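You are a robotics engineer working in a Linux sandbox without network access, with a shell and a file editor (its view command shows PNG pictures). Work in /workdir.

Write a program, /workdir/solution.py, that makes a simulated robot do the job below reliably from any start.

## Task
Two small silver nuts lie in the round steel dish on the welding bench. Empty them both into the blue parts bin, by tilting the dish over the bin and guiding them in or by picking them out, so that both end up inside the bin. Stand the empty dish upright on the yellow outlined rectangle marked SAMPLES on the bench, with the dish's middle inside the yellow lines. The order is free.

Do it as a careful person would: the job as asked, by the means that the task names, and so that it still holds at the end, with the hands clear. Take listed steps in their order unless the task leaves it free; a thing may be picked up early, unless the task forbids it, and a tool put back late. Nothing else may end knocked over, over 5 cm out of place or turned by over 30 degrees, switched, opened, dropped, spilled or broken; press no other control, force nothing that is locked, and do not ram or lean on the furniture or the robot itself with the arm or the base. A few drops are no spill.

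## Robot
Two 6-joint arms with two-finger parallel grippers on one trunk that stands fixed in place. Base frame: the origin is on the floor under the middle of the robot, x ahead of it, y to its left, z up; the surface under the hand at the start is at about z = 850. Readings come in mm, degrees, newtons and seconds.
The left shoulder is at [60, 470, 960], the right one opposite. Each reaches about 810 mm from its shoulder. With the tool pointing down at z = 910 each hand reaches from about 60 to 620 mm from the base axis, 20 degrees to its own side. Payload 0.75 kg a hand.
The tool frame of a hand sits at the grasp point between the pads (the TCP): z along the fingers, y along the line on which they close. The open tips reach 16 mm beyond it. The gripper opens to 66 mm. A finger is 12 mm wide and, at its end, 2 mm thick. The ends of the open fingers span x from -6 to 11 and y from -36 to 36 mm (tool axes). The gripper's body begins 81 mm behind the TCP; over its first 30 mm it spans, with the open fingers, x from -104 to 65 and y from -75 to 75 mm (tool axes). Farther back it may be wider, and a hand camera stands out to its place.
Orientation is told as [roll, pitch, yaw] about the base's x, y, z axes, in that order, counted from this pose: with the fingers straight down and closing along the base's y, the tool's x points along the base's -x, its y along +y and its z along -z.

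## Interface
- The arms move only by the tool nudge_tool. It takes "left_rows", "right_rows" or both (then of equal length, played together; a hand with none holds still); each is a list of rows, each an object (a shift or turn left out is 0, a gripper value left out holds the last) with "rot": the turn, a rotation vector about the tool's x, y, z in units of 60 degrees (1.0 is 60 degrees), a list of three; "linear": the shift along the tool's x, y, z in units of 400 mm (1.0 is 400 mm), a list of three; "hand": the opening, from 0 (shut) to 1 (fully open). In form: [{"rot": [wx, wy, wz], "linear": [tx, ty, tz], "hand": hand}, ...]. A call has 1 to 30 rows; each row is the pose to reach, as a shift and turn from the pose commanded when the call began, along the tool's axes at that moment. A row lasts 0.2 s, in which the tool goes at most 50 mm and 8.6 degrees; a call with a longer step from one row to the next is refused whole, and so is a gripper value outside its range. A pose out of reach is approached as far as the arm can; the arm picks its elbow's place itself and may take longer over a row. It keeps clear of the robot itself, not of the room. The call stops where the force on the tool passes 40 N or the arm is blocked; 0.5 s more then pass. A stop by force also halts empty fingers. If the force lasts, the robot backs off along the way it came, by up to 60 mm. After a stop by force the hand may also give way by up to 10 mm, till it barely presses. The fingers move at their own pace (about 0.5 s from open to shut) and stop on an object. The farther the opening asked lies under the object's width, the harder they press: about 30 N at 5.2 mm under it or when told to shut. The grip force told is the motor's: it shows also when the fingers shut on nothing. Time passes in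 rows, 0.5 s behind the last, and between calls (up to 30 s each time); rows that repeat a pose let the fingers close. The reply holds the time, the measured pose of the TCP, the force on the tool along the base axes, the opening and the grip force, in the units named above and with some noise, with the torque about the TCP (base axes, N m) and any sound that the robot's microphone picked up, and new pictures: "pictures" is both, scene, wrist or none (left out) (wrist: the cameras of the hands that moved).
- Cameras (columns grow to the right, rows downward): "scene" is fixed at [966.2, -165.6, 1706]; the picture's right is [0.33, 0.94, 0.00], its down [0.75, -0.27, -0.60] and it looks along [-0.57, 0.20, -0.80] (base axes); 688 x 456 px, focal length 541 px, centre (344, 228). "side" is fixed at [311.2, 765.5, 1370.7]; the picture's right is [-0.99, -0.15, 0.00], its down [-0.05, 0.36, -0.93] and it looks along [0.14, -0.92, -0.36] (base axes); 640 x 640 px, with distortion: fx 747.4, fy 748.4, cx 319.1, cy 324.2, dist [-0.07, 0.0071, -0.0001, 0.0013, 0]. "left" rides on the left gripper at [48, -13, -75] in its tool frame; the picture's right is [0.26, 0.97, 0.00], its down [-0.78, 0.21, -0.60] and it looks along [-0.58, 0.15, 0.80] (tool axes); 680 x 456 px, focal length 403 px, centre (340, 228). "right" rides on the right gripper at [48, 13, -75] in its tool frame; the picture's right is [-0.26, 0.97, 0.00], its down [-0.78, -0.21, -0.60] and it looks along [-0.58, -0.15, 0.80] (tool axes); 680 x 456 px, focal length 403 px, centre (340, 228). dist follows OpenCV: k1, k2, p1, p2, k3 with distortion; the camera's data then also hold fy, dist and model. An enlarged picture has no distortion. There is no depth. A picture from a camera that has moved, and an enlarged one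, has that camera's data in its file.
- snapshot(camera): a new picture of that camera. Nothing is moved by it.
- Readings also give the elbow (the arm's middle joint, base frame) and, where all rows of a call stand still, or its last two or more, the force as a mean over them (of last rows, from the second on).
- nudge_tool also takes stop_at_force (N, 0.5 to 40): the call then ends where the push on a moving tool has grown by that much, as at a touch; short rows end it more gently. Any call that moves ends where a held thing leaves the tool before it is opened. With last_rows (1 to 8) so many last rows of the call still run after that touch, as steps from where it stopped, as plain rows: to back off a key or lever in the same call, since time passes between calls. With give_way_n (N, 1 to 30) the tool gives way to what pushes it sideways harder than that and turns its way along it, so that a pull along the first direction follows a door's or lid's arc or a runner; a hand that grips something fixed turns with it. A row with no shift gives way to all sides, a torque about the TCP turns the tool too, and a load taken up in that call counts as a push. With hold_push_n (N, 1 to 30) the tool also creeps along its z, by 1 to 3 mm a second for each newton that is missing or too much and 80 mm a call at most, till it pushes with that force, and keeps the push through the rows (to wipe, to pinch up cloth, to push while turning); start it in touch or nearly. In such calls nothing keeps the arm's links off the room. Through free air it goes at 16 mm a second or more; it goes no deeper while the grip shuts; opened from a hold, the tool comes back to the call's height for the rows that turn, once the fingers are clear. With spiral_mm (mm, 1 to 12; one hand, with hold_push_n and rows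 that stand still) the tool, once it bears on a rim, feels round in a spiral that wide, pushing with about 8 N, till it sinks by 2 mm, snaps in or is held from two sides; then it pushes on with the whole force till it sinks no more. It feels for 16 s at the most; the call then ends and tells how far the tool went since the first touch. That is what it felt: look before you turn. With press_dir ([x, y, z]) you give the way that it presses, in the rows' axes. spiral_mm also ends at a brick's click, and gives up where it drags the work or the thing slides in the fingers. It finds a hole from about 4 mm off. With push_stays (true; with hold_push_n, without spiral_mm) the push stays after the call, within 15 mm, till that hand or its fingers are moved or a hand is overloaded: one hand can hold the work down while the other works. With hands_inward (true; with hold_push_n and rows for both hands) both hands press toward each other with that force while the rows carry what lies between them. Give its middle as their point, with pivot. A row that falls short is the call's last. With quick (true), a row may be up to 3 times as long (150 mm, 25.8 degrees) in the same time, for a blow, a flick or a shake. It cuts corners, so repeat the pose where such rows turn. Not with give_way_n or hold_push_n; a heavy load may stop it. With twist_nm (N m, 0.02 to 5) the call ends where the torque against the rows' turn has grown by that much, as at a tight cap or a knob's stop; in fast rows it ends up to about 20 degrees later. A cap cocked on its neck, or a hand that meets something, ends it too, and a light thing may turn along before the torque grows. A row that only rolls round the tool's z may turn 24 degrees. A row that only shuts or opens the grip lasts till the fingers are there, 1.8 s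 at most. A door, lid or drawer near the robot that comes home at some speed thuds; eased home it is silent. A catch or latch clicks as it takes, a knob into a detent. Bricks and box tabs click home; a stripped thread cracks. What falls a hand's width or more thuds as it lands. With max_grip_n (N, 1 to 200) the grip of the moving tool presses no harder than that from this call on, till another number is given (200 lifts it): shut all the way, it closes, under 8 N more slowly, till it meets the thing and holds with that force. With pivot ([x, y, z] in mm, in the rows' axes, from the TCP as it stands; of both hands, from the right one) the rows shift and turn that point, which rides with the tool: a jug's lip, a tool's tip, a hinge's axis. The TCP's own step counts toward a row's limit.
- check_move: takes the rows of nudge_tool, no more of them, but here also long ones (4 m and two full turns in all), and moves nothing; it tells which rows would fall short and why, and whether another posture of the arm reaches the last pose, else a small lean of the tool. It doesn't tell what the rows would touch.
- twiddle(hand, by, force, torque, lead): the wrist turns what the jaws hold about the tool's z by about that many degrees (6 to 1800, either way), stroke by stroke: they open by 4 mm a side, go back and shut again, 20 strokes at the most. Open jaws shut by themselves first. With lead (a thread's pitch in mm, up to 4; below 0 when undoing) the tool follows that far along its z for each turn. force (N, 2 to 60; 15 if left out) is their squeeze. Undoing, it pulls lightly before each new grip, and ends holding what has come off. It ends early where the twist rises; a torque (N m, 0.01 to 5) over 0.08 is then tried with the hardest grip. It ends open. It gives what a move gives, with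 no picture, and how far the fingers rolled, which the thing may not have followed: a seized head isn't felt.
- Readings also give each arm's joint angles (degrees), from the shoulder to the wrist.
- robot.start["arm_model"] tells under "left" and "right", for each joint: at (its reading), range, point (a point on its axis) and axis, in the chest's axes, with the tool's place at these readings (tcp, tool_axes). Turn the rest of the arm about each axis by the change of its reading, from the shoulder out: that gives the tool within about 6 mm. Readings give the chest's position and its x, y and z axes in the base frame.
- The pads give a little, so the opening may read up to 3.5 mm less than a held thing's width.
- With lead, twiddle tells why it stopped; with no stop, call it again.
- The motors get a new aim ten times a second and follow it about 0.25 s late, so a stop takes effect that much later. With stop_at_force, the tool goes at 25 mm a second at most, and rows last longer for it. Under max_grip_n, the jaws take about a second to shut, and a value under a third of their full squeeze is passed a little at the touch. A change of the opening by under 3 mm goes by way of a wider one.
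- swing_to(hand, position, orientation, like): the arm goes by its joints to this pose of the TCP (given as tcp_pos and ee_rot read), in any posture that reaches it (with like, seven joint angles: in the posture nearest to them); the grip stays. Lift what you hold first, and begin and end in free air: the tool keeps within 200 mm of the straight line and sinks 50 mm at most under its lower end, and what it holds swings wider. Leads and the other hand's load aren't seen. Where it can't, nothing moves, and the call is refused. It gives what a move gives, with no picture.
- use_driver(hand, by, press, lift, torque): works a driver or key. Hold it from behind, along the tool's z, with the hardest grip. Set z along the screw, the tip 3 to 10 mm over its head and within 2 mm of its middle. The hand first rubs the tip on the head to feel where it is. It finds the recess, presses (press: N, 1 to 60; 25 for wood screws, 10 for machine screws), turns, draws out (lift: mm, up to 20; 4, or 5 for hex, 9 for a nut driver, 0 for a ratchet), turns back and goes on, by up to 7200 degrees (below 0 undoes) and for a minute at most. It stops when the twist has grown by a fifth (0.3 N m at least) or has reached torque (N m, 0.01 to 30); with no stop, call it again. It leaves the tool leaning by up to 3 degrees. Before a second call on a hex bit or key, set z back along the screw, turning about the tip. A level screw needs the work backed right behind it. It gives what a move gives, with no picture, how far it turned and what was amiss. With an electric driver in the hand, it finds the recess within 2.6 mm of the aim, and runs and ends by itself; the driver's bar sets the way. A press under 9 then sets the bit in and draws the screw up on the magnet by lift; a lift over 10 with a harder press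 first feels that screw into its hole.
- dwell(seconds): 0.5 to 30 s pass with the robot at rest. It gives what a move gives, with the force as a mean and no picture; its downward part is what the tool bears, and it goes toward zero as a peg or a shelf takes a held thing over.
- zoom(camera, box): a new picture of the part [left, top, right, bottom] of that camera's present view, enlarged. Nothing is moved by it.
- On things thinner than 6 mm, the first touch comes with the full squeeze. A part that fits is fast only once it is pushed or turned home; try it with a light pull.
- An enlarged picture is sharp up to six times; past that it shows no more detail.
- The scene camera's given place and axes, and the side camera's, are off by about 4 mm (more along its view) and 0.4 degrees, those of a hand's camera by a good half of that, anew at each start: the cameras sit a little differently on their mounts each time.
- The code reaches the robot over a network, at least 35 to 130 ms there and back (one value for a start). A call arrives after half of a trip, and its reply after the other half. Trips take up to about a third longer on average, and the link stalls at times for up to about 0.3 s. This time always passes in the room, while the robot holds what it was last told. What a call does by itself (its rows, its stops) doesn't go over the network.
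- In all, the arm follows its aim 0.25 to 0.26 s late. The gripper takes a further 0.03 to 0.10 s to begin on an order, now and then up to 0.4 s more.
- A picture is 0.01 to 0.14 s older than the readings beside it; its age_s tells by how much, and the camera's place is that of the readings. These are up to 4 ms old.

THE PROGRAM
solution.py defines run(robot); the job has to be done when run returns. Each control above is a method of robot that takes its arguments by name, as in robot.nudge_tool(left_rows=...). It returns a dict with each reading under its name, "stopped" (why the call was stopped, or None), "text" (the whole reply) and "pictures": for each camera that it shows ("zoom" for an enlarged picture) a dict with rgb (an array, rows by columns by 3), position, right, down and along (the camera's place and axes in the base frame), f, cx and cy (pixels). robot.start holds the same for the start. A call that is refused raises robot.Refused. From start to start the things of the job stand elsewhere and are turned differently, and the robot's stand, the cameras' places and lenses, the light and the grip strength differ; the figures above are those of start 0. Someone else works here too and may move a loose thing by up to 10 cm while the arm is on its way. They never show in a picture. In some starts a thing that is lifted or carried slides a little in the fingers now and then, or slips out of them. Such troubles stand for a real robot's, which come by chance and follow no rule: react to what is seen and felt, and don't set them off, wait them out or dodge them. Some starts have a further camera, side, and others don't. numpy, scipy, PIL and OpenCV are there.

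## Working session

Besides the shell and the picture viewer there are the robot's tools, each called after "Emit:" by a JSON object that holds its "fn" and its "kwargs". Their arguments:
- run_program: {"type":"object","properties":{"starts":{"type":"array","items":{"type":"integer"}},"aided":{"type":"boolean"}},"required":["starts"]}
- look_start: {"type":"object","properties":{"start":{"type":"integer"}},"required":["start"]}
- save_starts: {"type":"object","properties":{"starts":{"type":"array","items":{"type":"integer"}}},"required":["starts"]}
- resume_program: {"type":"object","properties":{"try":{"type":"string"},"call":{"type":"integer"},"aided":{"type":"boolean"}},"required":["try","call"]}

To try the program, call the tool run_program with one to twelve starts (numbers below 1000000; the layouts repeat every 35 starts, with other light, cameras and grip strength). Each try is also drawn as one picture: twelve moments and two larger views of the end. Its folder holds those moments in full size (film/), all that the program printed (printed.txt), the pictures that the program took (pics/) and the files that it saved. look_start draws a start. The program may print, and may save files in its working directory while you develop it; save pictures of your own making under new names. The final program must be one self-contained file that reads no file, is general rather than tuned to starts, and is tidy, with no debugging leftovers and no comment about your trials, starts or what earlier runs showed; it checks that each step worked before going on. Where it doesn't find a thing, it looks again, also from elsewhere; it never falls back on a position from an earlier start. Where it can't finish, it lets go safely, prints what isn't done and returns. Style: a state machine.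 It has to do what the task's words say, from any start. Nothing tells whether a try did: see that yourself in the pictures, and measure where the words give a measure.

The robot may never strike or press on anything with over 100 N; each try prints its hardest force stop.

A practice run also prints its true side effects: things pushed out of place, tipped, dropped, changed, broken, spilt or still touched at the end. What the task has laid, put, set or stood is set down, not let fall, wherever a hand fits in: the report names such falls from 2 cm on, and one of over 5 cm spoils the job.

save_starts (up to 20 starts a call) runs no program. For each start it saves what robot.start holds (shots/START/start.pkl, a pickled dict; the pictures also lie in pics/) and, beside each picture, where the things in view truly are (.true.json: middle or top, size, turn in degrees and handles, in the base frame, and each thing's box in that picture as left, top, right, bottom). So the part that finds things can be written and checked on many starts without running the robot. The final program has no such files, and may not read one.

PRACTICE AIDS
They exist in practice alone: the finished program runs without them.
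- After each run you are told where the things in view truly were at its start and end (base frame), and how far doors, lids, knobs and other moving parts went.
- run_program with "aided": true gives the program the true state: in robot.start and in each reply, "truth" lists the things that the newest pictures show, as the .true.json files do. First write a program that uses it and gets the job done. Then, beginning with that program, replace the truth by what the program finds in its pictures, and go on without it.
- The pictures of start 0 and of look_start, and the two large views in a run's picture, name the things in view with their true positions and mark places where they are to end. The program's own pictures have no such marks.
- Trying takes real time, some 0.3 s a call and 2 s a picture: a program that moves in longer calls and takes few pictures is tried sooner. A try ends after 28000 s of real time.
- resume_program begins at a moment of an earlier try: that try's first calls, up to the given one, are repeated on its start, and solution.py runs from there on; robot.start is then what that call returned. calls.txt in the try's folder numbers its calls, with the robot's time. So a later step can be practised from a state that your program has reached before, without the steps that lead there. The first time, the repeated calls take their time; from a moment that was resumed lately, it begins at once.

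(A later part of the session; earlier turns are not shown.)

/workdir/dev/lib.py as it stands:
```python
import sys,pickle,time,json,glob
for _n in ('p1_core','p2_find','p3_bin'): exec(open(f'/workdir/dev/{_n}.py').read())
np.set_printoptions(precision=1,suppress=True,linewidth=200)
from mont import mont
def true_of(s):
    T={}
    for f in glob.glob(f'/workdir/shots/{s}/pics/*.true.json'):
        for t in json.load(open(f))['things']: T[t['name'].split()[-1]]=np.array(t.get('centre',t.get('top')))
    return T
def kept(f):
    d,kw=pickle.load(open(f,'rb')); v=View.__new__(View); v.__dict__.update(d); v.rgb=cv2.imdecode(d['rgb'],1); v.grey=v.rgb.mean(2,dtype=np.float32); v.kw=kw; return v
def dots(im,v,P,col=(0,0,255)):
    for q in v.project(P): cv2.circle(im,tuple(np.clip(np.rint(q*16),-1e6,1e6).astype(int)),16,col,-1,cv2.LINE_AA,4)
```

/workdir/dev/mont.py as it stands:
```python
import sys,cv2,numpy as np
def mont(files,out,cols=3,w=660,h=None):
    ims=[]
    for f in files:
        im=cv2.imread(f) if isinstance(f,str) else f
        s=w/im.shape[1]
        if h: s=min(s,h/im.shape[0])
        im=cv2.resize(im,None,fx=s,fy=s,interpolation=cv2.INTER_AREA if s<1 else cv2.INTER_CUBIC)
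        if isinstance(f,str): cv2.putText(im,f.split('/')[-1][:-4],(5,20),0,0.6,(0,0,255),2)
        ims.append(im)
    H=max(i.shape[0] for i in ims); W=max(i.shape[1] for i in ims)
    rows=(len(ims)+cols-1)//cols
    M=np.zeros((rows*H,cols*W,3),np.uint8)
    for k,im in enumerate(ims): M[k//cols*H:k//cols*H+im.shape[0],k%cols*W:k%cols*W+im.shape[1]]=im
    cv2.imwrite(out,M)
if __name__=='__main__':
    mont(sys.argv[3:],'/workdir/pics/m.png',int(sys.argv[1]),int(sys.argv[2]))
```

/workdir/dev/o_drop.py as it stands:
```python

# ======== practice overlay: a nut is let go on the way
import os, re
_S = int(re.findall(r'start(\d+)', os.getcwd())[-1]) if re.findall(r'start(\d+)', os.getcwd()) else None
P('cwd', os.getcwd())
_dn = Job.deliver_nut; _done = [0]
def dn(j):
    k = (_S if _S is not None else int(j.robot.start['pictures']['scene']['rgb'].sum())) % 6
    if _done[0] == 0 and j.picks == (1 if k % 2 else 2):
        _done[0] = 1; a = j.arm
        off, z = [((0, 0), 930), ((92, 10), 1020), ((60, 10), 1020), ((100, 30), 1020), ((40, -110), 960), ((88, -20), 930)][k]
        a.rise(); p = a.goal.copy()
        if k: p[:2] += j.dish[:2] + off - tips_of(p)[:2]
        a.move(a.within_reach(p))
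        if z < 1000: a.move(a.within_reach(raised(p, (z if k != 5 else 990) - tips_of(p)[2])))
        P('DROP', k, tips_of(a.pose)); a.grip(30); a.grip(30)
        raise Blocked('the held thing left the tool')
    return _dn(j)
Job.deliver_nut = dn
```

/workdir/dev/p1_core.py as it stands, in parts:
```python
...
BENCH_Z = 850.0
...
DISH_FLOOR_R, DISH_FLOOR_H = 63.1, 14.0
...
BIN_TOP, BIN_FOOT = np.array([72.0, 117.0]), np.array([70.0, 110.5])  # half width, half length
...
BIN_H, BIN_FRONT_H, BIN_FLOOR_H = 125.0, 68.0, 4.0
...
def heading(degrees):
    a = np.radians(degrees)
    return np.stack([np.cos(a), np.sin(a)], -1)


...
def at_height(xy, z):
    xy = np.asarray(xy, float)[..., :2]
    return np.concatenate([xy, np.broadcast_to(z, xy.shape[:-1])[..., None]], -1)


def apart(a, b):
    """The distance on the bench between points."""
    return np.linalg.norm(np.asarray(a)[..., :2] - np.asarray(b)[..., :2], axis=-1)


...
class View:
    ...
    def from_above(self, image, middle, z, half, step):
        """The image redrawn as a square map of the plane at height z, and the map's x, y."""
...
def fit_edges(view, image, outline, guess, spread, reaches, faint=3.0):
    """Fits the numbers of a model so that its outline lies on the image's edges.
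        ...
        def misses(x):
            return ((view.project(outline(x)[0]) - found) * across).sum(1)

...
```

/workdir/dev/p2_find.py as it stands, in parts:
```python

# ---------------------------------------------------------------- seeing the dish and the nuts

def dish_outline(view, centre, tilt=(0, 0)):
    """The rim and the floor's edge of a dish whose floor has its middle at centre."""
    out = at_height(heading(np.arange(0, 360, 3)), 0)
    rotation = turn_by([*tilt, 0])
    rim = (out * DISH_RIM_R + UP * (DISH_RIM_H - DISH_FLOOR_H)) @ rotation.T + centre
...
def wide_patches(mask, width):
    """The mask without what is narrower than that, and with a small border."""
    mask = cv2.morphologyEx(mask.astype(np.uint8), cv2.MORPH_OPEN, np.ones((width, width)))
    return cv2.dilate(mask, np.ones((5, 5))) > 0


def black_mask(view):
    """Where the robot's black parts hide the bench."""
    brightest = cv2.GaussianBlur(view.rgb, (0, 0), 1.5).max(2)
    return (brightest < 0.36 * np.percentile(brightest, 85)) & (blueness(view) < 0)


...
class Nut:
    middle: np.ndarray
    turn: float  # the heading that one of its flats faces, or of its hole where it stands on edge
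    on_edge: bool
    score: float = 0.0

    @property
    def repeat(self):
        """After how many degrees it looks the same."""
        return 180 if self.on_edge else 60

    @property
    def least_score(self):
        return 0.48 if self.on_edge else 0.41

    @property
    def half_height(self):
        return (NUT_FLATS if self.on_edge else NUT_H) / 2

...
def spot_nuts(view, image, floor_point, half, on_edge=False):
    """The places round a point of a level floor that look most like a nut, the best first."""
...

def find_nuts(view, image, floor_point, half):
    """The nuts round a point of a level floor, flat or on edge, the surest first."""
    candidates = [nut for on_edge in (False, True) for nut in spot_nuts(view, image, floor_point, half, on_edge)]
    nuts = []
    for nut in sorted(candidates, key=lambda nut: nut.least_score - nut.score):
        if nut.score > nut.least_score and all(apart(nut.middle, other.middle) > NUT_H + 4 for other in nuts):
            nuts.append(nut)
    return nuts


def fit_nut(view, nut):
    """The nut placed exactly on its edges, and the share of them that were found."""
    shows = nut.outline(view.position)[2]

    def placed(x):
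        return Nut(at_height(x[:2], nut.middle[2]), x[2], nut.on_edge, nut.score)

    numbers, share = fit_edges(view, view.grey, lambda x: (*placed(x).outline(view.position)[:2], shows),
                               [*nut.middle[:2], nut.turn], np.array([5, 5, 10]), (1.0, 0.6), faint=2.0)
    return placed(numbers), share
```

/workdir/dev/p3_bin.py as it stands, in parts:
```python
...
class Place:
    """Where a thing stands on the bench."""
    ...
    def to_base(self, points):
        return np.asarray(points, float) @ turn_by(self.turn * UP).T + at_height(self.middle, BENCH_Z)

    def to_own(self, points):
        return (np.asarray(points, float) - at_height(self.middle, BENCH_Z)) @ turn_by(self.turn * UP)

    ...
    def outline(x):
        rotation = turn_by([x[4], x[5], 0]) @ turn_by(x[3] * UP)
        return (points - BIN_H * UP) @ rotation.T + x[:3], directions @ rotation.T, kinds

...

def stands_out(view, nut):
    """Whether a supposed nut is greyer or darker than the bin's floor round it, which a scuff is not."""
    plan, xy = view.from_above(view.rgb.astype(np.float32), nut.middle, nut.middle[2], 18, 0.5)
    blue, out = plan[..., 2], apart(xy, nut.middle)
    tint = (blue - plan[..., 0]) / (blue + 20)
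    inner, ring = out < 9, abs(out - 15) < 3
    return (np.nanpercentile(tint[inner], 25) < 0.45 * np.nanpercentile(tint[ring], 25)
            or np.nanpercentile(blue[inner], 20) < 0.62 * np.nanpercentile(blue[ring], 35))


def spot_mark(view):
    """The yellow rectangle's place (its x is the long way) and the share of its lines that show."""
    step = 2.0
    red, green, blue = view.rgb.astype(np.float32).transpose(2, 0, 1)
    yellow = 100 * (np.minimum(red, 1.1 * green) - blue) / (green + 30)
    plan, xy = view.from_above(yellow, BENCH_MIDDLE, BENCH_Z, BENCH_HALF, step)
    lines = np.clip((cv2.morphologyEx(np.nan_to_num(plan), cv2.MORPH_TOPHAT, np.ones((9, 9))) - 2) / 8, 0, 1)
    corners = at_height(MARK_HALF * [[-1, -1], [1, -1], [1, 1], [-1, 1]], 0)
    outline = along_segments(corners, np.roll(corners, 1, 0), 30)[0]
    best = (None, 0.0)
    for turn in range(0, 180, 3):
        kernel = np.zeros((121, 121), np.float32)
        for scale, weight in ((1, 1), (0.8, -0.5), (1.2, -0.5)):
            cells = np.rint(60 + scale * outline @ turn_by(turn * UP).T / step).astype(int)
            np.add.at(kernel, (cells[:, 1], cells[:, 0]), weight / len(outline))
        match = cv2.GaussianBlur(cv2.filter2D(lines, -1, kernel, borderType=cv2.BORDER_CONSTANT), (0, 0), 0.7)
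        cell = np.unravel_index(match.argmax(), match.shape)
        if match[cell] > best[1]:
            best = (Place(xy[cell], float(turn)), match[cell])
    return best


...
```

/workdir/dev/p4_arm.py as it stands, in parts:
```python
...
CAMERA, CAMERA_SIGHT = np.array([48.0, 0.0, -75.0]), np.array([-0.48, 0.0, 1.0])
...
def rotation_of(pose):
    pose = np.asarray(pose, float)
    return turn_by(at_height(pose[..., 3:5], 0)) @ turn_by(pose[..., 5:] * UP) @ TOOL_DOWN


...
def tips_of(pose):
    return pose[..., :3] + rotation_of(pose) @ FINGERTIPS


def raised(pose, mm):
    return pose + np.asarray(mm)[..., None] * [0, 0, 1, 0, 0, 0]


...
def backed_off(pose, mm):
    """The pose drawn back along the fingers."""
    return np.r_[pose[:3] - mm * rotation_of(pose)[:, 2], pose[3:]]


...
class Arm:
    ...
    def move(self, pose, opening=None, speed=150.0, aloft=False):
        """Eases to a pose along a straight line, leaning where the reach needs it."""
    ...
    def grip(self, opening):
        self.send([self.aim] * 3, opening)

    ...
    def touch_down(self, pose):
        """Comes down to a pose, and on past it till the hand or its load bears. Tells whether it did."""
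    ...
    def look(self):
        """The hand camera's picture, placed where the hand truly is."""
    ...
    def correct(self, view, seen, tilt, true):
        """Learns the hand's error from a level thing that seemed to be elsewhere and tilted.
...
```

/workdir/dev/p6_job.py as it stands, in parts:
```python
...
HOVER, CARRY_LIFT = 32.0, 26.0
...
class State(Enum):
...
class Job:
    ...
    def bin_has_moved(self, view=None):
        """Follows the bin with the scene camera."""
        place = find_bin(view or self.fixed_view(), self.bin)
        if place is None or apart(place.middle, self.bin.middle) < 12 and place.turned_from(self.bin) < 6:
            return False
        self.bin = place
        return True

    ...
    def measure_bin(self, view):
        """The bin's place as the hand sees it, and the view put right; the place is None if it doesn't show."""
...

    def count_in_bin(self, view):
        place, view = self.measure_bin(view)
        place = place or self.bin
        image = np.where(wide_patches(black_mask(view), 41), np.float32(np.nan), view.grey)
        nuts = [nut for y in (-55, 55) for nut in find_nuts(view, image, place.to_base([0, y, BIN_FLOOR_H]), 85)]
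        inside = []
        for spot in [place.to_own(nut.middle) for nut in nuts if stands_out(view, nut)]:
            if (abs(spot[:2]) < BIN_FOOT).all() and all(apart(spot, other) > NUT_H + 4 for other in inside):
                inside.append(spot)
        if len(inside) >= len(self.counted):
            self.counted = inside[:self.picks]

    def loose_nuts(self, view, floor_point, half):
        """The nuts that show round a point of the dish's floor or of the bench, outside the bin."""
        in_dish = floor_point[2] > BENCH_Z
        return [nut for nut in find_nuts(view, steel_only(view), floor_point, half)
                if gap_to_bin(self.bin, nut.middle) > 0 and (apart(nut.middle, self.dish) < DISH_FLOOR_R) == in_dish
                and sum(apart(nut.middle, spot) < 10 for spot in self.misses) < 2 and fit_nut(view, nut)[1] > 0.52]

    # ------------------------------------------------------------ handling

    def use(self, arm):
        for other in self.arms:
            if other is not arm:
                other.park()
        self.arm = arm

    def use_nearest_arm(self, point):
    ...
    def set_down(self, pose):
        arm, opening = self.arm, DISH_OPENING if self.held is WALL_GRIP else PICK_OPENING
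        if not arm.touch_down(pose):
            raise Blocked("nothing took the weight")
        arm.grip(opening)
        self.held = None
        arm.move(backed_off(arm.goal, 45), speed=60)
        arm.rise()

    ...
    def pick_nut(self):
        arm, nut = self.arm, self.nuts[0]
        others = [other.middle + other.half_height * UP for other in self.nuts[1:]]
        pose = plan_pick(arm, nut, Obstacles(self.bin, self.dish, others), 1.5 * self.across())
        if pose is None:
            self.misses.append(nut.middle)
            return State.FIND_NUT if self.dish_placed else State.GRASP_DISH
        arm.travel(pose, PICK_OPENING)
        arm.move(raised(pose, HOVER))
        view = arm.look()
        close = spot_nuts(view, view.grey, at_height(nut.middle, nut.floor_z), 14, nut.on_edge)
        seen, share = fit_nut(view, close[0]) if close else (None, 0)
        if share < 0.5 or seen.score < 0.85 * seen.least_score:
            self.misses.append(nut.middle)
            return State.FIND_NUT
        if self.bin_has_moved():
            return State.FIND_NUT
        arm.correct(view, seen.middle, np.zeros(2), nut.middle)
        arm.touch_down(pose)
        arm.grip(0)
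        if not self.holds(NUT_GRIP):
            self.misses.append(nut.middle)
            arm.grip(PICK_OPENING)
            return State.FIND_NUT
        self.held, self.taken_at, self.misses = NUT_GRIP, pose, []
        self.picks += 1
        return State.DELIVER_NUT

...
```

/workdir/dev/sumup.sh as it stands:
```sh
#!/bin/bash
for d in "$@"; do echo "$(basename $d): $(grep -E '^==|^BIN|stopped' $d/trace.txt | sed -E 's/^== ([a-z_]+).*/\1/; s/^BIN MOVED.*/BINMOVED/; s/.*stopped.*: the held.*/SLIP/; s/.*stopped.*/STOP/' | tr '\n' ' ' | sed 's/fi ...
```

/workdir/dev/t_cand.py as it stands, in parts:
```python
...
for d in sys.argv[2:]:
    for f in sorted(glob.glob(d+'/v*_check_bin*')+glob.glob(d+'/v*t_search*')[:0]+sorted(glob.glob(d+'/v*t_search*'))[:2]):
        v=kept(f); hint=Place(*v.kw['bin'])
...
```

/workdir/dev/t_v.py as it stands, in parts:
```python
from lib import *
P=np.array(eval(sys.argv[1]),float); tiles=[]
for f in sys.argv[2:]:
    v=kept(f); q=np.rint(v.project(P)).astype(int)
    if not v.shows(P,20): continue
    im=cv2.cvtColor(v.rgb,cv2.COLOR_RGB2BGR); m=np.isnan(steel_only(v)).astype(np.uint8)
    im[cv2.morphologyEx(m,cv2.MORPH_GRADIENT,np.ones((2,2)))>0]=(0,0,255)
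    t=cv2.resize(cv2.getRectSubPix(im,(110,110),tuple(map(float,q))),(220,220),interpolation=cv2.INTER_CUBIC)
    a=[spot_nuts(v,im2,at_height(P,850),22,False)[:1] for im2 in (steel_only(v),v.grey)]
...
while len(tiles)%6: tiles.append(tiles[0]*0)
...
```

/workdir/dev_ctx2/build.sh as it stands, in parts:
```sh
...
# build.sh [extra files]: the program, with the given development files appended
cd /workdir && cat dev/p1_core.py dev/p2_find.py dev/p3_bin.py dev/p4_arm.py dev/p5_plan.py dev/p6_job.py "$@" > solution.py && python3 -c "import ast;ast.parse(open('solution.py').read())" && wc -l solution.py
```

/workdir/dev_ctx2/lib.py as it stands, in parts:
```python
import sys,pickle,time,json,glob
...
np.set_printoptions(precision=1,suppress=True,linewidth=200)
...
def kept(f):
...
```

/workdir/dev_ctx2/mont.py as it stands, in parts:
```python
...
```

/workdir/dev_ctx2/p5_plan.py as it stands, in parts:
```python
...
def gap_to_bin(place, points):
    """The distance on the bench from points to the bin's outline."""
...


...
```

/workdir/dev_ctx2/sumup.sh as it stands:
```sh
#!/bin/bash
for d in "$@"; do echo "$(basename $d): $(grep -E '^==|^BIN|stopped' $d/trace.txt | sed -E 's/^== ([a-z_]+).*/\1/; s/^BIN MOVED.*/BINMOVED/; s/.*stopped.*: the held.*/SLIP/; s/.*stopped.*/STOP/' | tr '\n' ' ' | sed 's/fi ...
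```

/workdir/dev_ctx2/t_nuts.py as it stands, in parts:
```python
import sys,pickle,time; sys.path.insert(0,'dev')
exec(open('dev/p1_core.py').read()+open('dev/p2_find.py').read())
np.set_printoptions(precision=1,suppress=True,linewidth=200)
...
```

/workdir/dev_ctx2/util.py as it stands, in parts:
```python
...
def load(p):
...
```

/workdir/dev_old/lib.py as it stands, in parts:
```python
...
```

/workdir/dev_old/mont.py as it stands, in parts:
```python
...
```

View /workdir/pics/m.png

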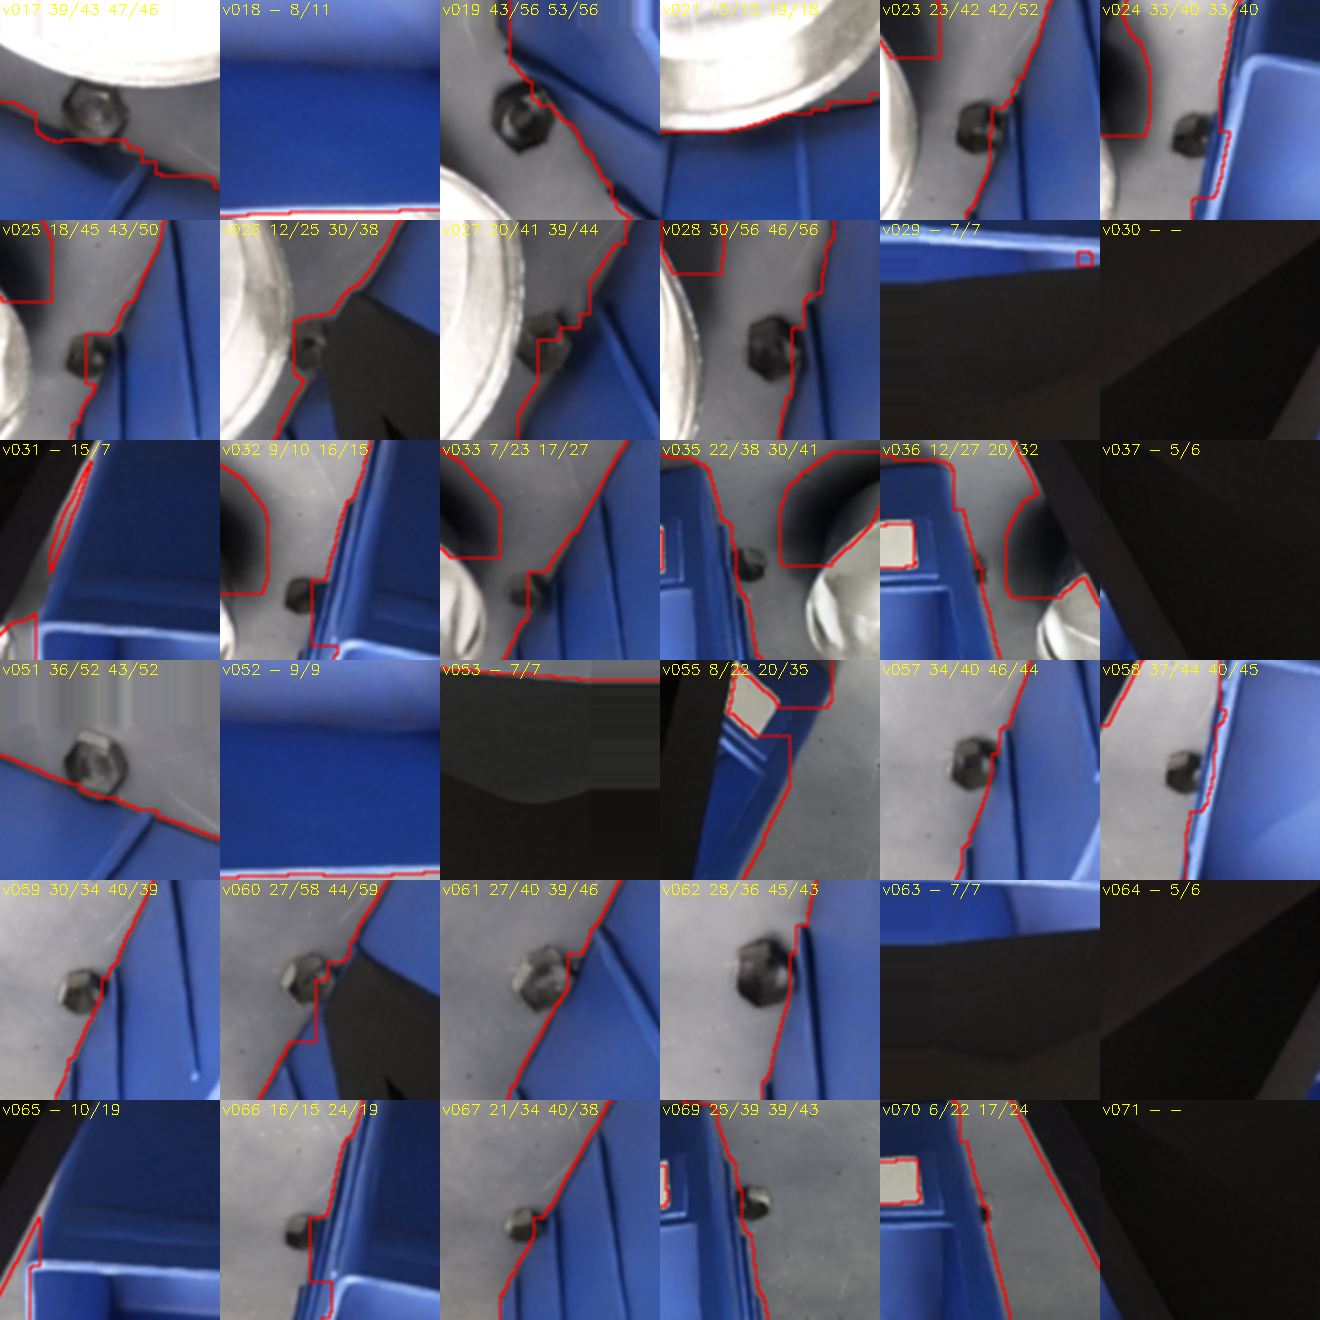

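```bash
cd /workdir/dev; cat > t_sil.py <<'E'
from lib import *
for _n in ('p4_arm','p5_plan'): exec(open(f'/workdir/dev/{_n}.py').read())
def blob(v,n):
    """share of the way round at which the inside is darker/brighter than the outside"""
    plan,xy=v.from_above(np.log(v.rgb.max(2).astype(np.float32)+15),n.middle,n.middle[2],20,0.5)
    a=np.arange(0,360,15); out=[]
    def ring(rs): return np.nanmean([map_coordinates(np.nan_to_num(plan,nan=4.),(40+2*r*heading(a))[:,::-1].T,order=1) for r in rs],0)
    d=ring((5,6,7,8))-ring((13,14,15))
    return np.percentile(-d,25),np.percentile(d,25)
out=[]
for d in sys.argv[2:]:
    for f in sorted(glob.glob(d+'/v*t_search*')):
        v=kept(f); pl=Place(*v.kw['bin']); dish=v.kw['dish']
        p=v.kw['pose']; s=rotation_of(p)@CAMERA_SIGHT; pt=v.position+s*(850-v.position[2])/s[2]
        im=np.where(wide_patches(black_mask(v),41),np.float32(np.nan),v.grey)
        c=[n for e in (False,True) for n in spot_nuts(v,im,pt,110,e) if gap_to_bin(pl,n.middle)>0 and apart(n.middle,dish)>63 and n.score>n.least_score-.07]
        c.sort(key=lambda n:n.least_score-n.score); keep=[]
        for n in c:
            if all(apart(n.middle,o.middle)>12 for o in keep): keep.append(n)
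        for n in keep:
            plan=v.from_above(v.rgb.astype(np.float32),n.middle,n.middle[2],20,0.5)[0]
            out.append((f,n.score,n.on_edge,plan,fit_nut(v,n)[1],blob(v,n)))
pickle.dump(out,open(sys.argv[1],'wb')); print(len(out))
E
python3 t_sil.py /tmp/b1.pkl ../runs/009* ../runs/011_start1 & python3 t_sil.py /tmp/b2.pkl ../runs/010* ../runs/011_start13; wait
cat > t_sil2.py <<'E'
from lib import *
C=sum([pickle.load(open(f,'rb')) for f in sys.argv[1:]],[]); C.sort(key=lambda c:-max(c[5])); tiles=[]
for f,s,e,plan,share,b in C[:128]:
    t=np.nan_to_num(plan).astype(np.uint8)[::-1,:,::-1].copy()
    cv2.putText(t,'%s%d %d'%('E'*e,100*s,100*share),(1,10),0,.4,(0,255,255),1); cv2.putText(t,'%d'%(100*max(b)),(1,78),0,.4,(0,255,0),1); tiles.append(t)
while len(tiles)%16: tiles.append(tiles[0]*0)
cv2.imwrite('/workdir/pics/m.png',np.vstack([np.hstack(tiles[i:i+16]) for i in range(0,len(tiles),16)]))
E
python3 t_sil2.py /tmp/b1.pkl /tmp/b2.pkl
```

```text
44
53
```

View /workdir/pics/m.png

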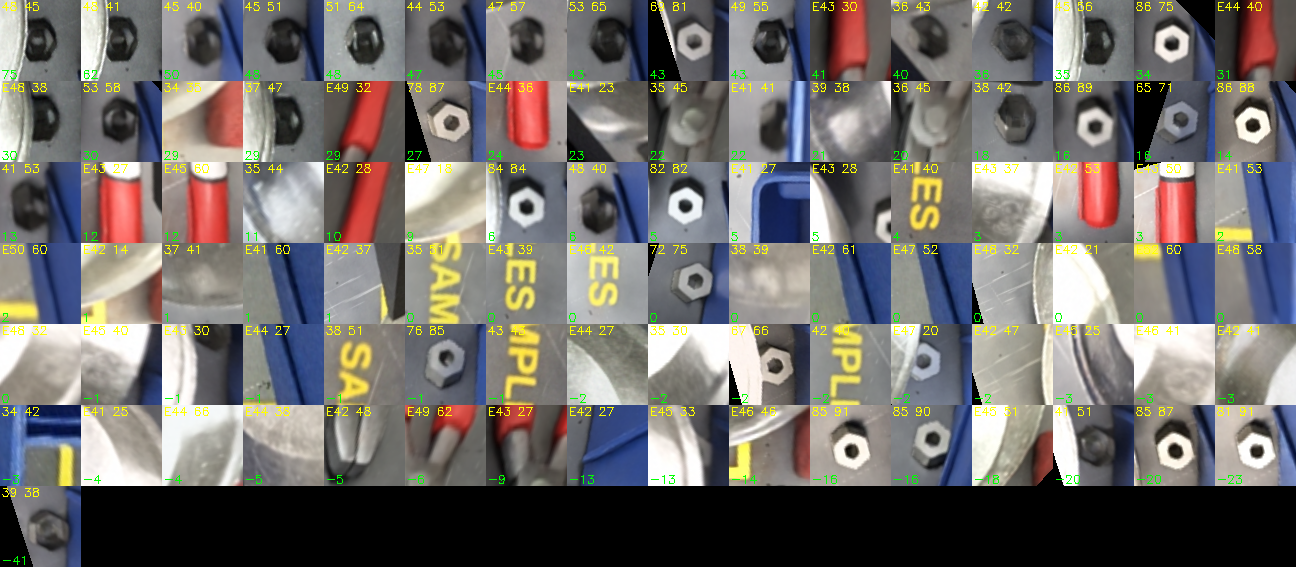

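```bash
cd /workdir; python3 - <<'E'
p='dev/p2_find.py'; s=open(p).read()
a=s.index('def find_nuts'); 
s=s[:a]+'''def fit_nut(view, nut):
    """The nut placed exactly on its edges, and the share of them that were found."""
    shows = nut.outline(view.position)[2]

    def placed(x):
        return Nut(at_height(x[:2], nut.middle[2]), x[2], nut.on_edge, nut.score)

    numbers, share = fit_edges(view, view.grey, lambda x: (*placed(x).outline(view.position)[:2], shows),
                               [*nut.middle[:2], nut.turn], np.array([5, 5, 10]), (1.0, 0.6), faint=2.0)
    return placed(numbers), share


def find_nuts(view, floor_point, half):
    """The nuts round a point of a level floor, flat or on edge, the surest first."""
    image = np.where(wide_patches(black_mask(view), 41), np.float32(np.nan), view.grey)
    candidates = [nut for on_edge in (False, True) for nut in spot_nuts(view, image, floor_point, half, on_edge)]
    nuts = []
    for nut in sorted(candidates, key=lambda nut: NUT_SCORE[nut.on_edge] - nut.score):
        if nut.score > NUT_SCORE[nut.on_edge] and all(apart(nut.middle, other.middle) > 12 for other in nuts):
            nut, share = fit_nut(view, nut)
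            if share > NUT_SHARE[nut.on_edge]:
                nuts.append(nut)
    return nuts


def colours_round(view, nut):
    """The colours on a supposed nut, and those on a ring round it."""
    plan, xy = view.from_above(view.rgb.astype(np.float32), nut.middle, nut.middle[2], 18, 0.5)
    out, shown = apart(xy, nut.middle), np.isfinite(plan).all(2)
    return plan[shown & (out < 9)], plan[shown & (abs(out - 15) < 3)]


def is_colourless(view, nut):
    inner, _ = colours_round(view, nut)
    return np.percentile(np.ptp(inner, axis=1) / (inner.max(1) + 40), 75) < 0.25


def stands_out_from_blue(view, nut):
    """Whether it is greyer or darker than the bin's floor round it, which a scuff is not."""
    inner, ring = colours_round(view, nut)
    inner_tint, ring_tint = (np.percentile((rgb[:, 2] - rgb[:, 0]) / (rgb[:, 2] + 20), 25) for rgb in (inner, ring))
    return inner_tint < 0.45 * ring_tint or np.percentile(inner[:, 2], 20) < 0.62 * np.percentile(ring[:, 2], 35)
'''
s=s.replace('''    @property
    def least_score(self):
        return 0.48 if self.on_edge else 0.41

''','')
s=s.replace('''# ---------------------------------------------------------------- seeing the dish and the nuts

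''','''# ---------------------------------------------------------------- seeing the dish and the nuts

NUT_SCORE, NUT_SHARE = (0.41, 0.48), (0.39, 0.55)  # the least match of a nut: lying flat, on edge


''')
open(p,'w').write(s)
p='dev/p3_bin.py'; s=open(p).read()
s=s[:s.index('def stands_out')]+s[s.index('def spot_mark'):]
open(p,'w').write(s)
p='dev/p6_job.py'; s=open(p).read()
old=s[s.index('    def count_in_bin'):s.index('    # ------------------------------------------------------------ handling')]
new='''    def count_in_bin(self, view):
        place, view = self.measure_bin(view)
        place = place or self.bin
        seen = [place.to_own(nut.middle) for y in (-55, 55)
                for nut in find_nuts(view, place.to_base([0, y, BIN_FLOOR_H]), 85) if stands_out_from_blue(view, nut)]
        inside = []
        for spot in seen:
            if (abs(spot[:2]) < BIN_FOOT).all() and all(apart(spot, other) > 12 for other in inside):
                inside.append(spot)
        if len(inside) >= len(self.counted):
            self.counted = inside[:self.picks]

    def loose_nuts(self, view, floor_point, half):
        """The nuts that show round a point of the dish's floor or of the bench, outside the bin."""
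        in_dish = floor_point[2] > BENCH_Z
        return [nut for nut in find_nuts(view, floor_point, half)
                if (apart(nut.middle, self.dish) < DISH_FLOOR_R) == in_dish and gap_to_bin(self.bin, nut.middle) > 0
                and is_colourless(view, nut) and sum(apart(nut.middle, spot) < 10 for spot in self.misses) < 2]

'''
s=s.replace(old,new)
old=s[s.index("        arm.move(raised(pose, HOVER))\n        view = arm.look()"):s.index("        arm.touch_down(pose)\n        arm.grip(0)")]
new='''        arm.move(backed_off(pose, HOVER))
        view = arm.look()
        if self.bin_has_moved():
            return State.FIND_NUT
        close = find_nuts(view, at_height(nut.middle, nut.floor_z), 16)
        if not close:
            self.misses.append(nut.middle)
            return State.FIND_NUT
        arm.correct(view, close[0].middle, np.zeros(2), at_height(nut.middle, close[0].middle[2]))
'''
s=s.replace(old,new)
open(p,'w').write(s)
E
cd dev; cat > t_all.py <<'E'
from lib import *
for _n in ('p4_arm','p5_plan'): exec(open(f'/workdir/dev/{_n}.py').read())
import re
_fit=fit_nut
def fit_nut(v,n):
    r=_fit(v,n); r[0].share=r[1]; return r
def colour(view,nut):
    inner,_=colours_round(view,nut); return np.percentile(np.ptp(inner, axis=1) / (inner.max(1) + 40), 75)
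def fmt(v,N): return ' '.join('E'*n.on_edge+'%d/%d'%(100*n.score,100*n.share) for n in N)
mode=sys.argv[1]; cols=[]
for d in sys.argv[2:]:
    row=[]
    if mode=='close':
      for f in sorted(glob.glob(d+'/v*t_pick_nut*')):
        v=kept(f); p=tips_of(v.kw['pose']); z=864 if apart(p,v.kw['dish'])<63 else 850
        N=find_nuts(v,at_height(p,z),18); row.append(fmt(v,N)); cols+=[colour(v,n) for n in N]
    else:
      for f in sorted(glob.glob(d+'/v*_check_bin*')):
        v=kept(f); pl=Place(*v.kw['bin'])
        N=[n for y in (-55,55) for n in find_nuts(v,pl.to_base([0,y,4]),85) if stands_out_from_blue(v,n)]; K=[]
        for n in N:
            if all(apart(n.middle,o.middle)>12 for o in K): K.append(n)
        row.append(fmt(v,K))
    print(d.split('/')[-1].replace('_start','.'),' | '.join(row),flush=True)
print(np.round(100*np.sort(cols)[-8:]))
E
python3 t_all.py close ../runs/00[789]* ../runs/010* ../runs/011_start13 > /tmp/a.txt & python3 t_all.py bin ../runs/00[789]* ../runs/010* > /tmp/b.txt; wait; paste /tmp/a.txt /tmp/b.txt
```

```text
Traceback (most recent call last):
  File "/workdir/dev/t_all.py", line 16, in <module>
    N=find_nuts(v,at_height(p,z),18); row.append(fmt(v,N)); cols+=[colour(v,n) for n in N]
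                                                 ~~~^^^^^
  File "/workdir/dev/t_all.py", line 9, in fmt
    def fmt(v,N): return ' '.join('E'*n.on_edge+'%d/%d'%(100*n.score,100*n.share) for n in N)
                         ~~~~~~~~^^^^^^^^^^^^^^^^^^^^^^^^^^^^^^^^^^^^^^^^^^^^^^^^^^^^^^^^^^^^
  File "/workdir/dev/t_all.py", line 9, in <genexpr>
    def fmt(v,N): return ' '.join('E'*n.on_edge+'%d/%d'%(100*n.score,100*n.share) for n in N)
                                                                         ^^^^^^^
AttributeError: 'Nut' object has no attribute 'share'. Did you mean: 'score'?
Traceback (most recent call last):
  File "/workdir/dev/t_all.py", line 23, in <module>
    row.append(fmt(v,K))
               ~~~^^^^^
  File "/workdir/dev/t_all.py", line 9, in fmt
    def fmt(v,N): return ' '.join('E'*n.on_edge+'%d/%d'%(100*n.score,100*n.share) for n in N)
                         ~~~~~~~~^^^^^^^^^^^^^^^^^^^^^^^^^^^^^^^^^^^^^^^^^^^^^^^^^^^^^^^^^^^^
  File "/workdir/dev/t_all.py", line 9, in <genexpr>
    def fmt(v,N): return ' '.join('E'*n.on_edge+'%d/%d'%(100*n.score,100*n.share) for n in N)
                                                                         ^^^^^^^
AttributeError: 'Nut' object has no attribute 'share'. Did you mean: 'score'?
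```

```bash
cd /workdir/dev; sed -i 's/^def fmt(v,N)/find_nuts.__globals__["fit_nut"]=fit_nut\ndef fmt(v,N)/' t_all.py; python3 t_all.py close ../runs/00[789]* ../runs/010* ../runs/011_start13 > /tmp/a.txt & python3 t_all.py bin ../runs/00[789]* ../runs/010* > /tmp/b.txt; wait; paste /tmp/a.txt /tmp/b.txt
```

```text
007.40 80/72 | 78/72 | 80/73	007.40 88/95 | 55/61 | 52/50 87/92
007.41 72/77 | 67/72	007.41 56/55 | 91/100 57/59
007.42 71/75 | 76/76	007.42 E61/78 51/63
007.43 64/69 | 72/68	007.43 51/55 | 82/93 57/57
007.44 67/68 | 76/70	007.44 E62/75 | 66/67 E61/72
007.45 58/61 | 70/69	007.45 58/57 | 89/100 61/64
007.46 55/61 | 72/75	007.46 86/93 | 88/91 84/90
007.47 69/72 | 77/74	007.47 E67/75 | 88/89 E56/67
008.48 70/67 | 60/69	008.48 
008.49 73/69 | 72/73	008.49 83/97 | 83/90 E53/68
008.50 57/62 | 66/65	008.50 84/87 | 87/86 E67/80
008.51 71/78 | 70/72	008.51  | 83/91 | 
008.52 49/67 | 68/76	008.52 90/93 | 90/92 50/52
008.53 55/62 | 61/67	008.53 87/92 | 74/88 60/63
008.54 65/66 | 73/70	008.54 88/98 | 82/95 | 87/95 87/92
008.55 78/67 | 73/70	008.55 88/84 | 89/85 89/90
008.56 53/60 | 55/65	008.56 88/92 | 87/83 91/100
008.57 59/70 | 69/67	008.57 87/90 | 89/87 68/72
008.58 65/63 | 69/67	008.58 56/53 | 54/66 E60/72
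008.59 57/65 | 53/66	008.59 79/95 | 79/84 66/56
009.0 73/76 | 67/70 | E52/78	009.0 E56/66 | 85/95 | 75/90
009.1 70/65 | 71/73	009.1 
009.2 72/73 | 65/77 | 55/58 E54/62	009.2 56/52 | 62/66
009.3 70/74 | 74/60 | E55/77	009.3 52/62 | 71/84 | 57/61
009.4 74/70 | 71/66 | 42/41	009.4 49/62 | 65/60 E57/70
009.5 61/72 | 57/66 | 80/79	009.5 E66/72 | 87/86 E57/61
010.1 65/62 | 73/71 | 82/82	010.1 91/100 | 86/81 57/54
010.11 65/77 | 74/74 | 	010.11 89/94
010.7 73/74 | 75/62 |  | 66/72	010.7 67/67 | 88/98 65/67
010.9 69/64 | 67/66 | 57/63	010.9 91/98 | 89/100
011.13 68/66 | 63/63 | 80/75 | 85/75	[]
[16. 16. 16. 16. 17. 18. 22. 23.]	
```

```bash
cd /workdir; python3 - <<'E'
p='dev/p2_find.py'; s=open(p).read()
s=s.replace("75) < 0.25","75) < 0.33")
s=s.replace('''def find_nuts(view, floor_point, half):''','''def find_nuts(view, floor_point, half, strictness=1.0):''')
s=s.replace('''        if nut.score > NUT_SCORE[nut.on_edge] and all(apart(nut.middle, other.middle) > 12 for other in nuts):
            nut, share = fit_nut(view, nut)
            if share > NUT_SHARE[nut.on_edge]:
''','''        new = all(apart(nut.middle, other.middle) > NUT_SPACING for other in nuts)
        if new and nut.score > strictness * NUT_SCORE[nut.on_edge]:
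            nut, share = fit_nut(view, nut)
            if share > strictness * NUT_SHARE[nut.on_edge]:
''')
s=s.replace('''  # the least match of a nut: lying flat, on edge
''','''  # the least match of a nut: lying flat, on edge
NUT_SPACING = 12.0  # matches that lie closer together are one nut
''')
open(p,'w').write(s)
p='dev/p6_job.py'; s=open(p).read()
s=s.replace("apart(spot, other) > 12 for","apart(spot, other) > NUT_SPACING for")
s=s.replace("at_height(nut.middle, nut.floor_z), 16)","at_height(nut.middle, nut.floor_z), 16, strictness=0.88)")
open(p,'w').write(s)
E
dev/build.sh dev/hooks.py dev/o_drop.py; python3 -m pyflakes solution.py 2>&1 | head
```

```text
1337 solution.py
python3.13: No module named pyflakes
```

Emit:
{"fn": "run_program", "kwargs": {"starts": [11,1,17,13,22,19], "aided": true}}

```text
start 11: the program ran to its end; ended at 239 s after 156 calls; force stops 0; side effects: none; picture: runs/012_start11/film.png
truly, at the start (base frame, mm): M10 nut middle [390.0, 130.0, 868.0], turned -90.0 degrees; parts bin middle [570.0, 150.0, 912.0], turned 0.0 degrees; M10 nut middle [390.0, 85.0, 868.0], turned -90.0 degrees; steel parts dish middle [390.0, 110.0, 871.0], turned -90.0 degrees; yellow marked square top [530.0, -110.0, 850.0], turned -90.0 degrees
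truly, at the end (base frame, mm): M10 nut middle [557.0, 144.0, 862.0], turned -171.0 degrees; parts bin middle [570.0, 150.0, 912.0], turned 0.0 degrees; M10 nut middle [484.0, 55.0, 858.0], turned 176.0 degrees; steel parts dish middle [521.0, -108.0, 871.0], turned -102.0 degrees; yellow marked square top [530.0, -110.0, 850.0], turned -90.0 degrees; marker pen middle [575.0, 375.0, 859.0], turned -88.0 degrees
DELIVER_NUT was interrupted: the held thing left the tool
Not done: 1 of the nuts can't be seen in the bin.

start 1: the program ran to its end; ended at 377 s after 211 calls; force stops 0; side effects: none; picture: runs/012_start1/film.png
truly, at the start (base frame, mm): M10 nut middle [390.0, 30.0, 868.0], turned -90.0 degrees; parts bin middle [570.0, 50.0, 912.0], turned 0.0 degrees; M10 nut middle [390.0, -15.0, 868.0], turned -90.0 degrees; steel parts dish middle [390.0, 10.0, 871.0], turned -90.0 degrees; yellow marked square top [530.0, -210.0, 850.0], turned -90.0 degrees
truly, at the end (base frame, mm): M10 nut middle [628.0, 131.0, 862.0], turned -99.0 degrees; parts bin middle [570.0, 50.0, 912.0], turned 0.0 degrees; M10 nut middle [486.0, 12.0, 854.0], turned 168.0 degrees; steel parts dish middle [526.0, -202.0, 871.0], turned -110.0 degrees; yellow marked square top [530.0, -210.0, 850.0], turned -90.0 degrees; scouring pad middle [660.0, -260.0, 856.0], turned -2.0 degrees
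truly, parts that move: brush start button slides from 0 (shut) to 4 (open) mm: -0 at the start, -0 to -0 on the way, -0 at the end; welding torch trigger slides from 0 (shut) to 5 (open) mm: -0 at the start, -0 to -0 on the way, -0 at the end
DELIVER_NUT was interrupted: the held thing left the tool
Not done: 1 of the nuts can't be seen in the bin.

start 17: the program ran to its end; ended at 352 s after 211 calls; force stops 0; side effects: none; picture: runs/012_start17/film.png
truly, at the start (base frame, mm): M10 nut middle [390.0, 80.0, 868.0], turned -90.0 degrees; parts bin middle [570.0, 100.0, 912.0], turned 0.0 degrees; M10 nut middle [390.0, 35.0, 868.0], turned -90.0 degrees; steel parts dish middle [390.0, 60.0, 871.0], turned -90.0 degrees; yellow marked square top [530.0, -160.0, 850.0], turned -90.0 degrees
truly, at the end (base frame, mm): M10 nut middle [588.0, 78.0, 862.0], turned 123.0 degrees; parts bin middle [570.0, 100.0, 912.0], turned 0.0 degrees; M10 nut middle [574.0, 169.0, 862.0], turned -172.0 degrees; steel parts dish middle [535.0, -155.0, 871.0], turned -111.0 degrees; yellow marked square top [530.0, -160.0, 850.0], turned -90.0 degrees; marker pen middle [575.0, 325.0, 859.0], turned -88.0 degrees
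truly, parts that move: brush start button slides from 0 (shut) to 4 (open) mm: -0 at the start, -0 to -0 on the way, -0 at the end; welding torch trigger slides from 0 (shut) to 5 (open) mm: -0 at the start, -0 to -0 on the way, -0 at the end
DELIVER_NUT was interrupted: the held thing left the tool
Not done: 1 of the nuts can't be seen in the bin.

start 13: the program ran to its end; ended at 271 s after 163 calls; force stops 0; side effects: none; picture: runs/012_start13/film.png
truly, at the start (base frame, mm): M10 nut middle [440.0, 80.0, 868.0], turned -90.0 degrees; parts bin middle [620.0, 100.0, 912.0], turned 0.0 degrees; M10 nut middle [440.0, 35.0, 868.0], turned -90.0 degrees; steel parts dish middle [440.0, 60.0, 871.0], turned -90.0 degrees; yellow marked square top [580.0, -160.0, 850.0], turned -90.0 degrees
truly, at the end (base frame, mm): M10 nut middle [664.0, 46.0, 862.0], turned -134.0 degrees; parts bin middle [620.0, 100.0, 912.0], turned 0.0 degrees; M10 nut middle [623.0, 61.0, 862.0], turned -87.0 degrees; steel parts dish middle [583.0, -157.0, 871.0], turned -112.0 degrees; yellow marked square top [580.0, -160.0, 850.0], turned -90.0 degrees; marker pen middle [625.0, 325.0, 859.0], turned -88.0 degrees
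truly, parts that move: brush start button slides from 0 (shut) to 4 (open) mm: -0 at the start, -0 to -0 on the way, -0 at the end
DELIVER_NUT was interrupted: the held thing left the tool
Done: both nuts are in the bin and the dish stands on the yellow rectangle.

start 22: the program ran to its end; ended at 266 s after 157 calls; force stops 0; side effects: none; picture: runs/012_start22/film.png
truly, at the start (base frame, mm): M10 nut middle [390.0, 130.0, 868.0], turned -90.0 degrees; parts bin middle [570.0, 150.0, 912.0], turned 0.0 degrees; M10 nut middle [390.0, 85.0, 868.0], turned -90.0 degrees; steel parts dish middle [390.0, 110.0, 871.0], turned -90.0 degrees; yellow marked square top [530.0, -110.0, 850.0], turned -90.0 degrees
truly, at the end (base frame, mm): M10 nut middle [557.0, 159.0, 858.0], turned -120.0 degrees; parts bin middle [569.0, 150.0, 912.0], turned 0.0 degrees; M10 nut middle [574.0, 194.0, 862.0], turned 0.0 degrees; steel parts dish middle [531.0, -106.0, 871.0], turned -104.0 degrees; yellow marked square top [530.0, -110.0, 850.0], turned -90.0 degrees; marker pen middle [575.0, 375.0, 859.0], turned -88.0 degrees
DELIVER_NUT was interrupted: the held thing left the tool
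Done: both nuts are in the bin and the dish stands on the yellow rectangle.

start 19: the program ran to its end; ended at 371 s after 231 calls; force stops 0; side effects: none; picture: runs/012_start19/film.png
truly, at the start (base frame, mm): M10 nut middle [390.0, 80.0, 868.0], turned -90.0 degrees; parts bin middle [570.0, 100.0, 912.0], turned 0.0 degrees; M10 nut middle [390.0, 35.0, 868.0], turned -90.0 degrees; steel parts dish middle [390.0, 60.0, 871.0], turned -90.0 degrees; yellow marked square top [530.0, -160.0, 850.0], turned -90.0 degrees
truly, at the end (base frame, mm): M10 nut middle [580.0, 162.0, 862.0], turned -117.0 degrees; parts bin middle [570.0, 100.0, 912.0], turned 0.0 degrees; M10 nut middle [540.0, 144.0, 862.0], turned 0.0 degrees; steel parts dish middle [529.0, -154.0, 871.0], turned -108.0 degrees; yellow marked square top [530.0, -160.0, 850.0], turned -90.0 degrees; marker pen middle [575.0, 325.0, 859.0], turned -88.0 degrees
truly, parts that move: brush start button slides from 0 (shut) to 4 (open) mm: -0 at the start, -0 to -0 on the way, -0 at the end; jig tilt switch turns from -60 (shut) to 60 (open) degrees: 0 at the start, 0 to 0 on the way, 0 at the end
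DELIVER_NUT was interrupted: the held thing left the tool
Done: both nuts are in the bin and the dish stands on the yellow rectangle.
```

```bash
cd /workdir; dev/sumup.sh runs/012*; for s in 11 1; do echo "-- $s"; awk '/^== search/{f=1} f' runs/012_start$s/trace.txt | grep -E "^== (search|pick)|plan_pick|fit_nut" | cut -c1-80 | sed 's/counted.*//' | tr -s ' ' | tr '\n' ';'; echo; done; cd dev; python3 t_v.py 484,55,858 ../runs/012_start11/v*t_search* ../runs/012_start11/v0[2-9]*t_pick*
```

```text
012_start1: survey find_nut pick_nut recover survey NUT find_nut search pick_nut grasp_dish carry_dish check_dish find_nut search pick_nut find_nut search pick_nut find_nut search finish 
012_start11: survey find_nut pick_nut recover survey NUT find_nut search pick_nut grasp_dish carry_dish check_dish find_nut search finish 
012_start13: survey find_nut pick_nut recover survey NUT find_nut search pick_nut grasp_dish carry_dish check_dish find_nut search pick_nut deliver_nut check_bin find_nut check_dish finish 
012_start17: survey find_nut pick_nut recover survey NUT find_nut search pick_nut grasp_dish carry_dish check_dish find_nut search pick_nut deliver_nut check_bin find_nut search finish 
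012_start19: survey find_nut pick_nut recover survey NUT find_nut search pick_nut grasp_dish carry_dish check_dish find_nut search pick_nut find_nut search pick_nut deliver_nut check_bin find_nut check_dish finish 
012_start22: survey NUT find_nut pick_nut recover survey find_nut search pick_nut find_nut search pick_nut deliver_nut check_bin find_nut DISH finish 
-- 11
== search ; fit_nut Nut([553.3 158.1 858. ] 30 0.42) 0.40; fit_nut Nut([553. 157.8 862.5] 107 EDGE 0.55) 0.42; fit_nut Nut([474.7 66.6 854. ] 48 0.55) 0.40;== pick_nut ; plan_pick None;== search ; fit_nut Nut([552.6 158.5 862.5] 89 EDGE 0.49) 0.40; fit_nut Nut([563.5 -68.5 872.5] 70 EDGE 0.51) 0.35; fit_nut Nut([ 534.3 -132.1 872.5] 30 EDGE 0.48) 0.36; fit_nut Nut([481. 75.3 854. ] 32 0.45) 0.32; fit_nut Nut([551.5 165.5 854. ] 44 0.44) 0.34; fit_nut Nut([552.2 162.4 858.5] 100 EDGE 0.49) 0.51; fit_nut Nut([512.1 -60.9 858.5] 11 EDGE 0.49) 0.41; fit_nut Nut([ 504.9 -178.2 858.5] 14 EDGE 0.51) 0.44; fit_nut Nut([ 582.7 -124.1 858.5] 7 EDGE 0.52) 0.36; fit_nut Nut([675.7 -41.7 858.5] 24 EDGE 0.54) 0.55; fit_nut Nut([686.2 -63.9 858.5] 26 EDGE 0.53) 0.68; fit_nut Nut([690.4 -72.8 858.5] 25 EDGE 0.49) 0.66; fit_nut Nut([667.4 -28.7 858.5] 10 EDGE 0.48) 0.29;
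-- 1
== search ; fit_nut Nut([626. 132.9 862.5] 80 EDGE 0.54) 0.45; fit_nut Nut([623.9 133.1 858. ] 11 0.45) 0.38; fit_nut Nut([621.4 135. 858. ] 13 0.42) 0.40; fit_nut Nut([481.6 3. 854. ] 14 0.47) 0.53;== pick_nut ; plan_pick None;== search ; fit_nut Nut([627.3 136.9 862.5] 89 EDGE 0.55) 0.36; fit_nut Nut([633.3 136.4 858. ] 16 0.43) 0.46; fit_nut Nut([610.3 166.7 862.5] 89 EDGE 0.52) 0.30; fit_nut Nut([469.5 16.2 858.5] 12 EDGE 0.53) 0.57;== pick_nut ; plan_pick [461.9 22.6 862.9 -32.1 -36. -47.7];== search ; fit_nut Nut([627.1 134.4 862.5] 107 EDGE 0.56) 0.36; fit_nut Nut([633.2 137. 858. ] 16 0.42) 0.52; fit_nut Nut([627.7 138.1 858. ] 29 0.42) 0.37; fit_nut Nut([476.3 15.4 854. ] 18 0.49) 0.53;== pick_nut ; plan_pick [ 464. 18.1 860.3 -8.5 -39.1 -192.3];== search ; fit_nut Nut([627.5 135.8 862.5] 171 EDGE 0.54) 0.61; fit_nut Nut([523.3 -45.7 858.5] 7 EDGE 0.50) 0.43; fit_nut Nut([568.6 230.5 858.5] 7 EDGE 0.50) 0.42; fit_nut Nut([717.5 -43.1 858.5] 162 EDGE 0.55) 0.30; fit_nut Nut([713.1 -57.1 858.5] 161 EDGE 0.49) 0.33;Traceback (most recent call last):
  File "/workdir/dev/t_v.py", line 4, in <module>
    v=kept(f); q=np.rint(v.project(P)).astype(int)
  File "/workdir/dev/lib.py", line 11, in kept
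    d,kw=pickle.load(open(f,'rb')); v=View.__new__(View); v.__dict__.update(d); v.rgb=cv2.imdecode(d['rgb'],1); v.grey=v.rgb.mean(2,dtype=np.float32); v.kw=kw; return v
                     ~~~~^^^^^^^^
FileNotFoundError: [Errno 2] No such file or directory: '../runs/012_start11/v0[2-9]*t_pick*'
```

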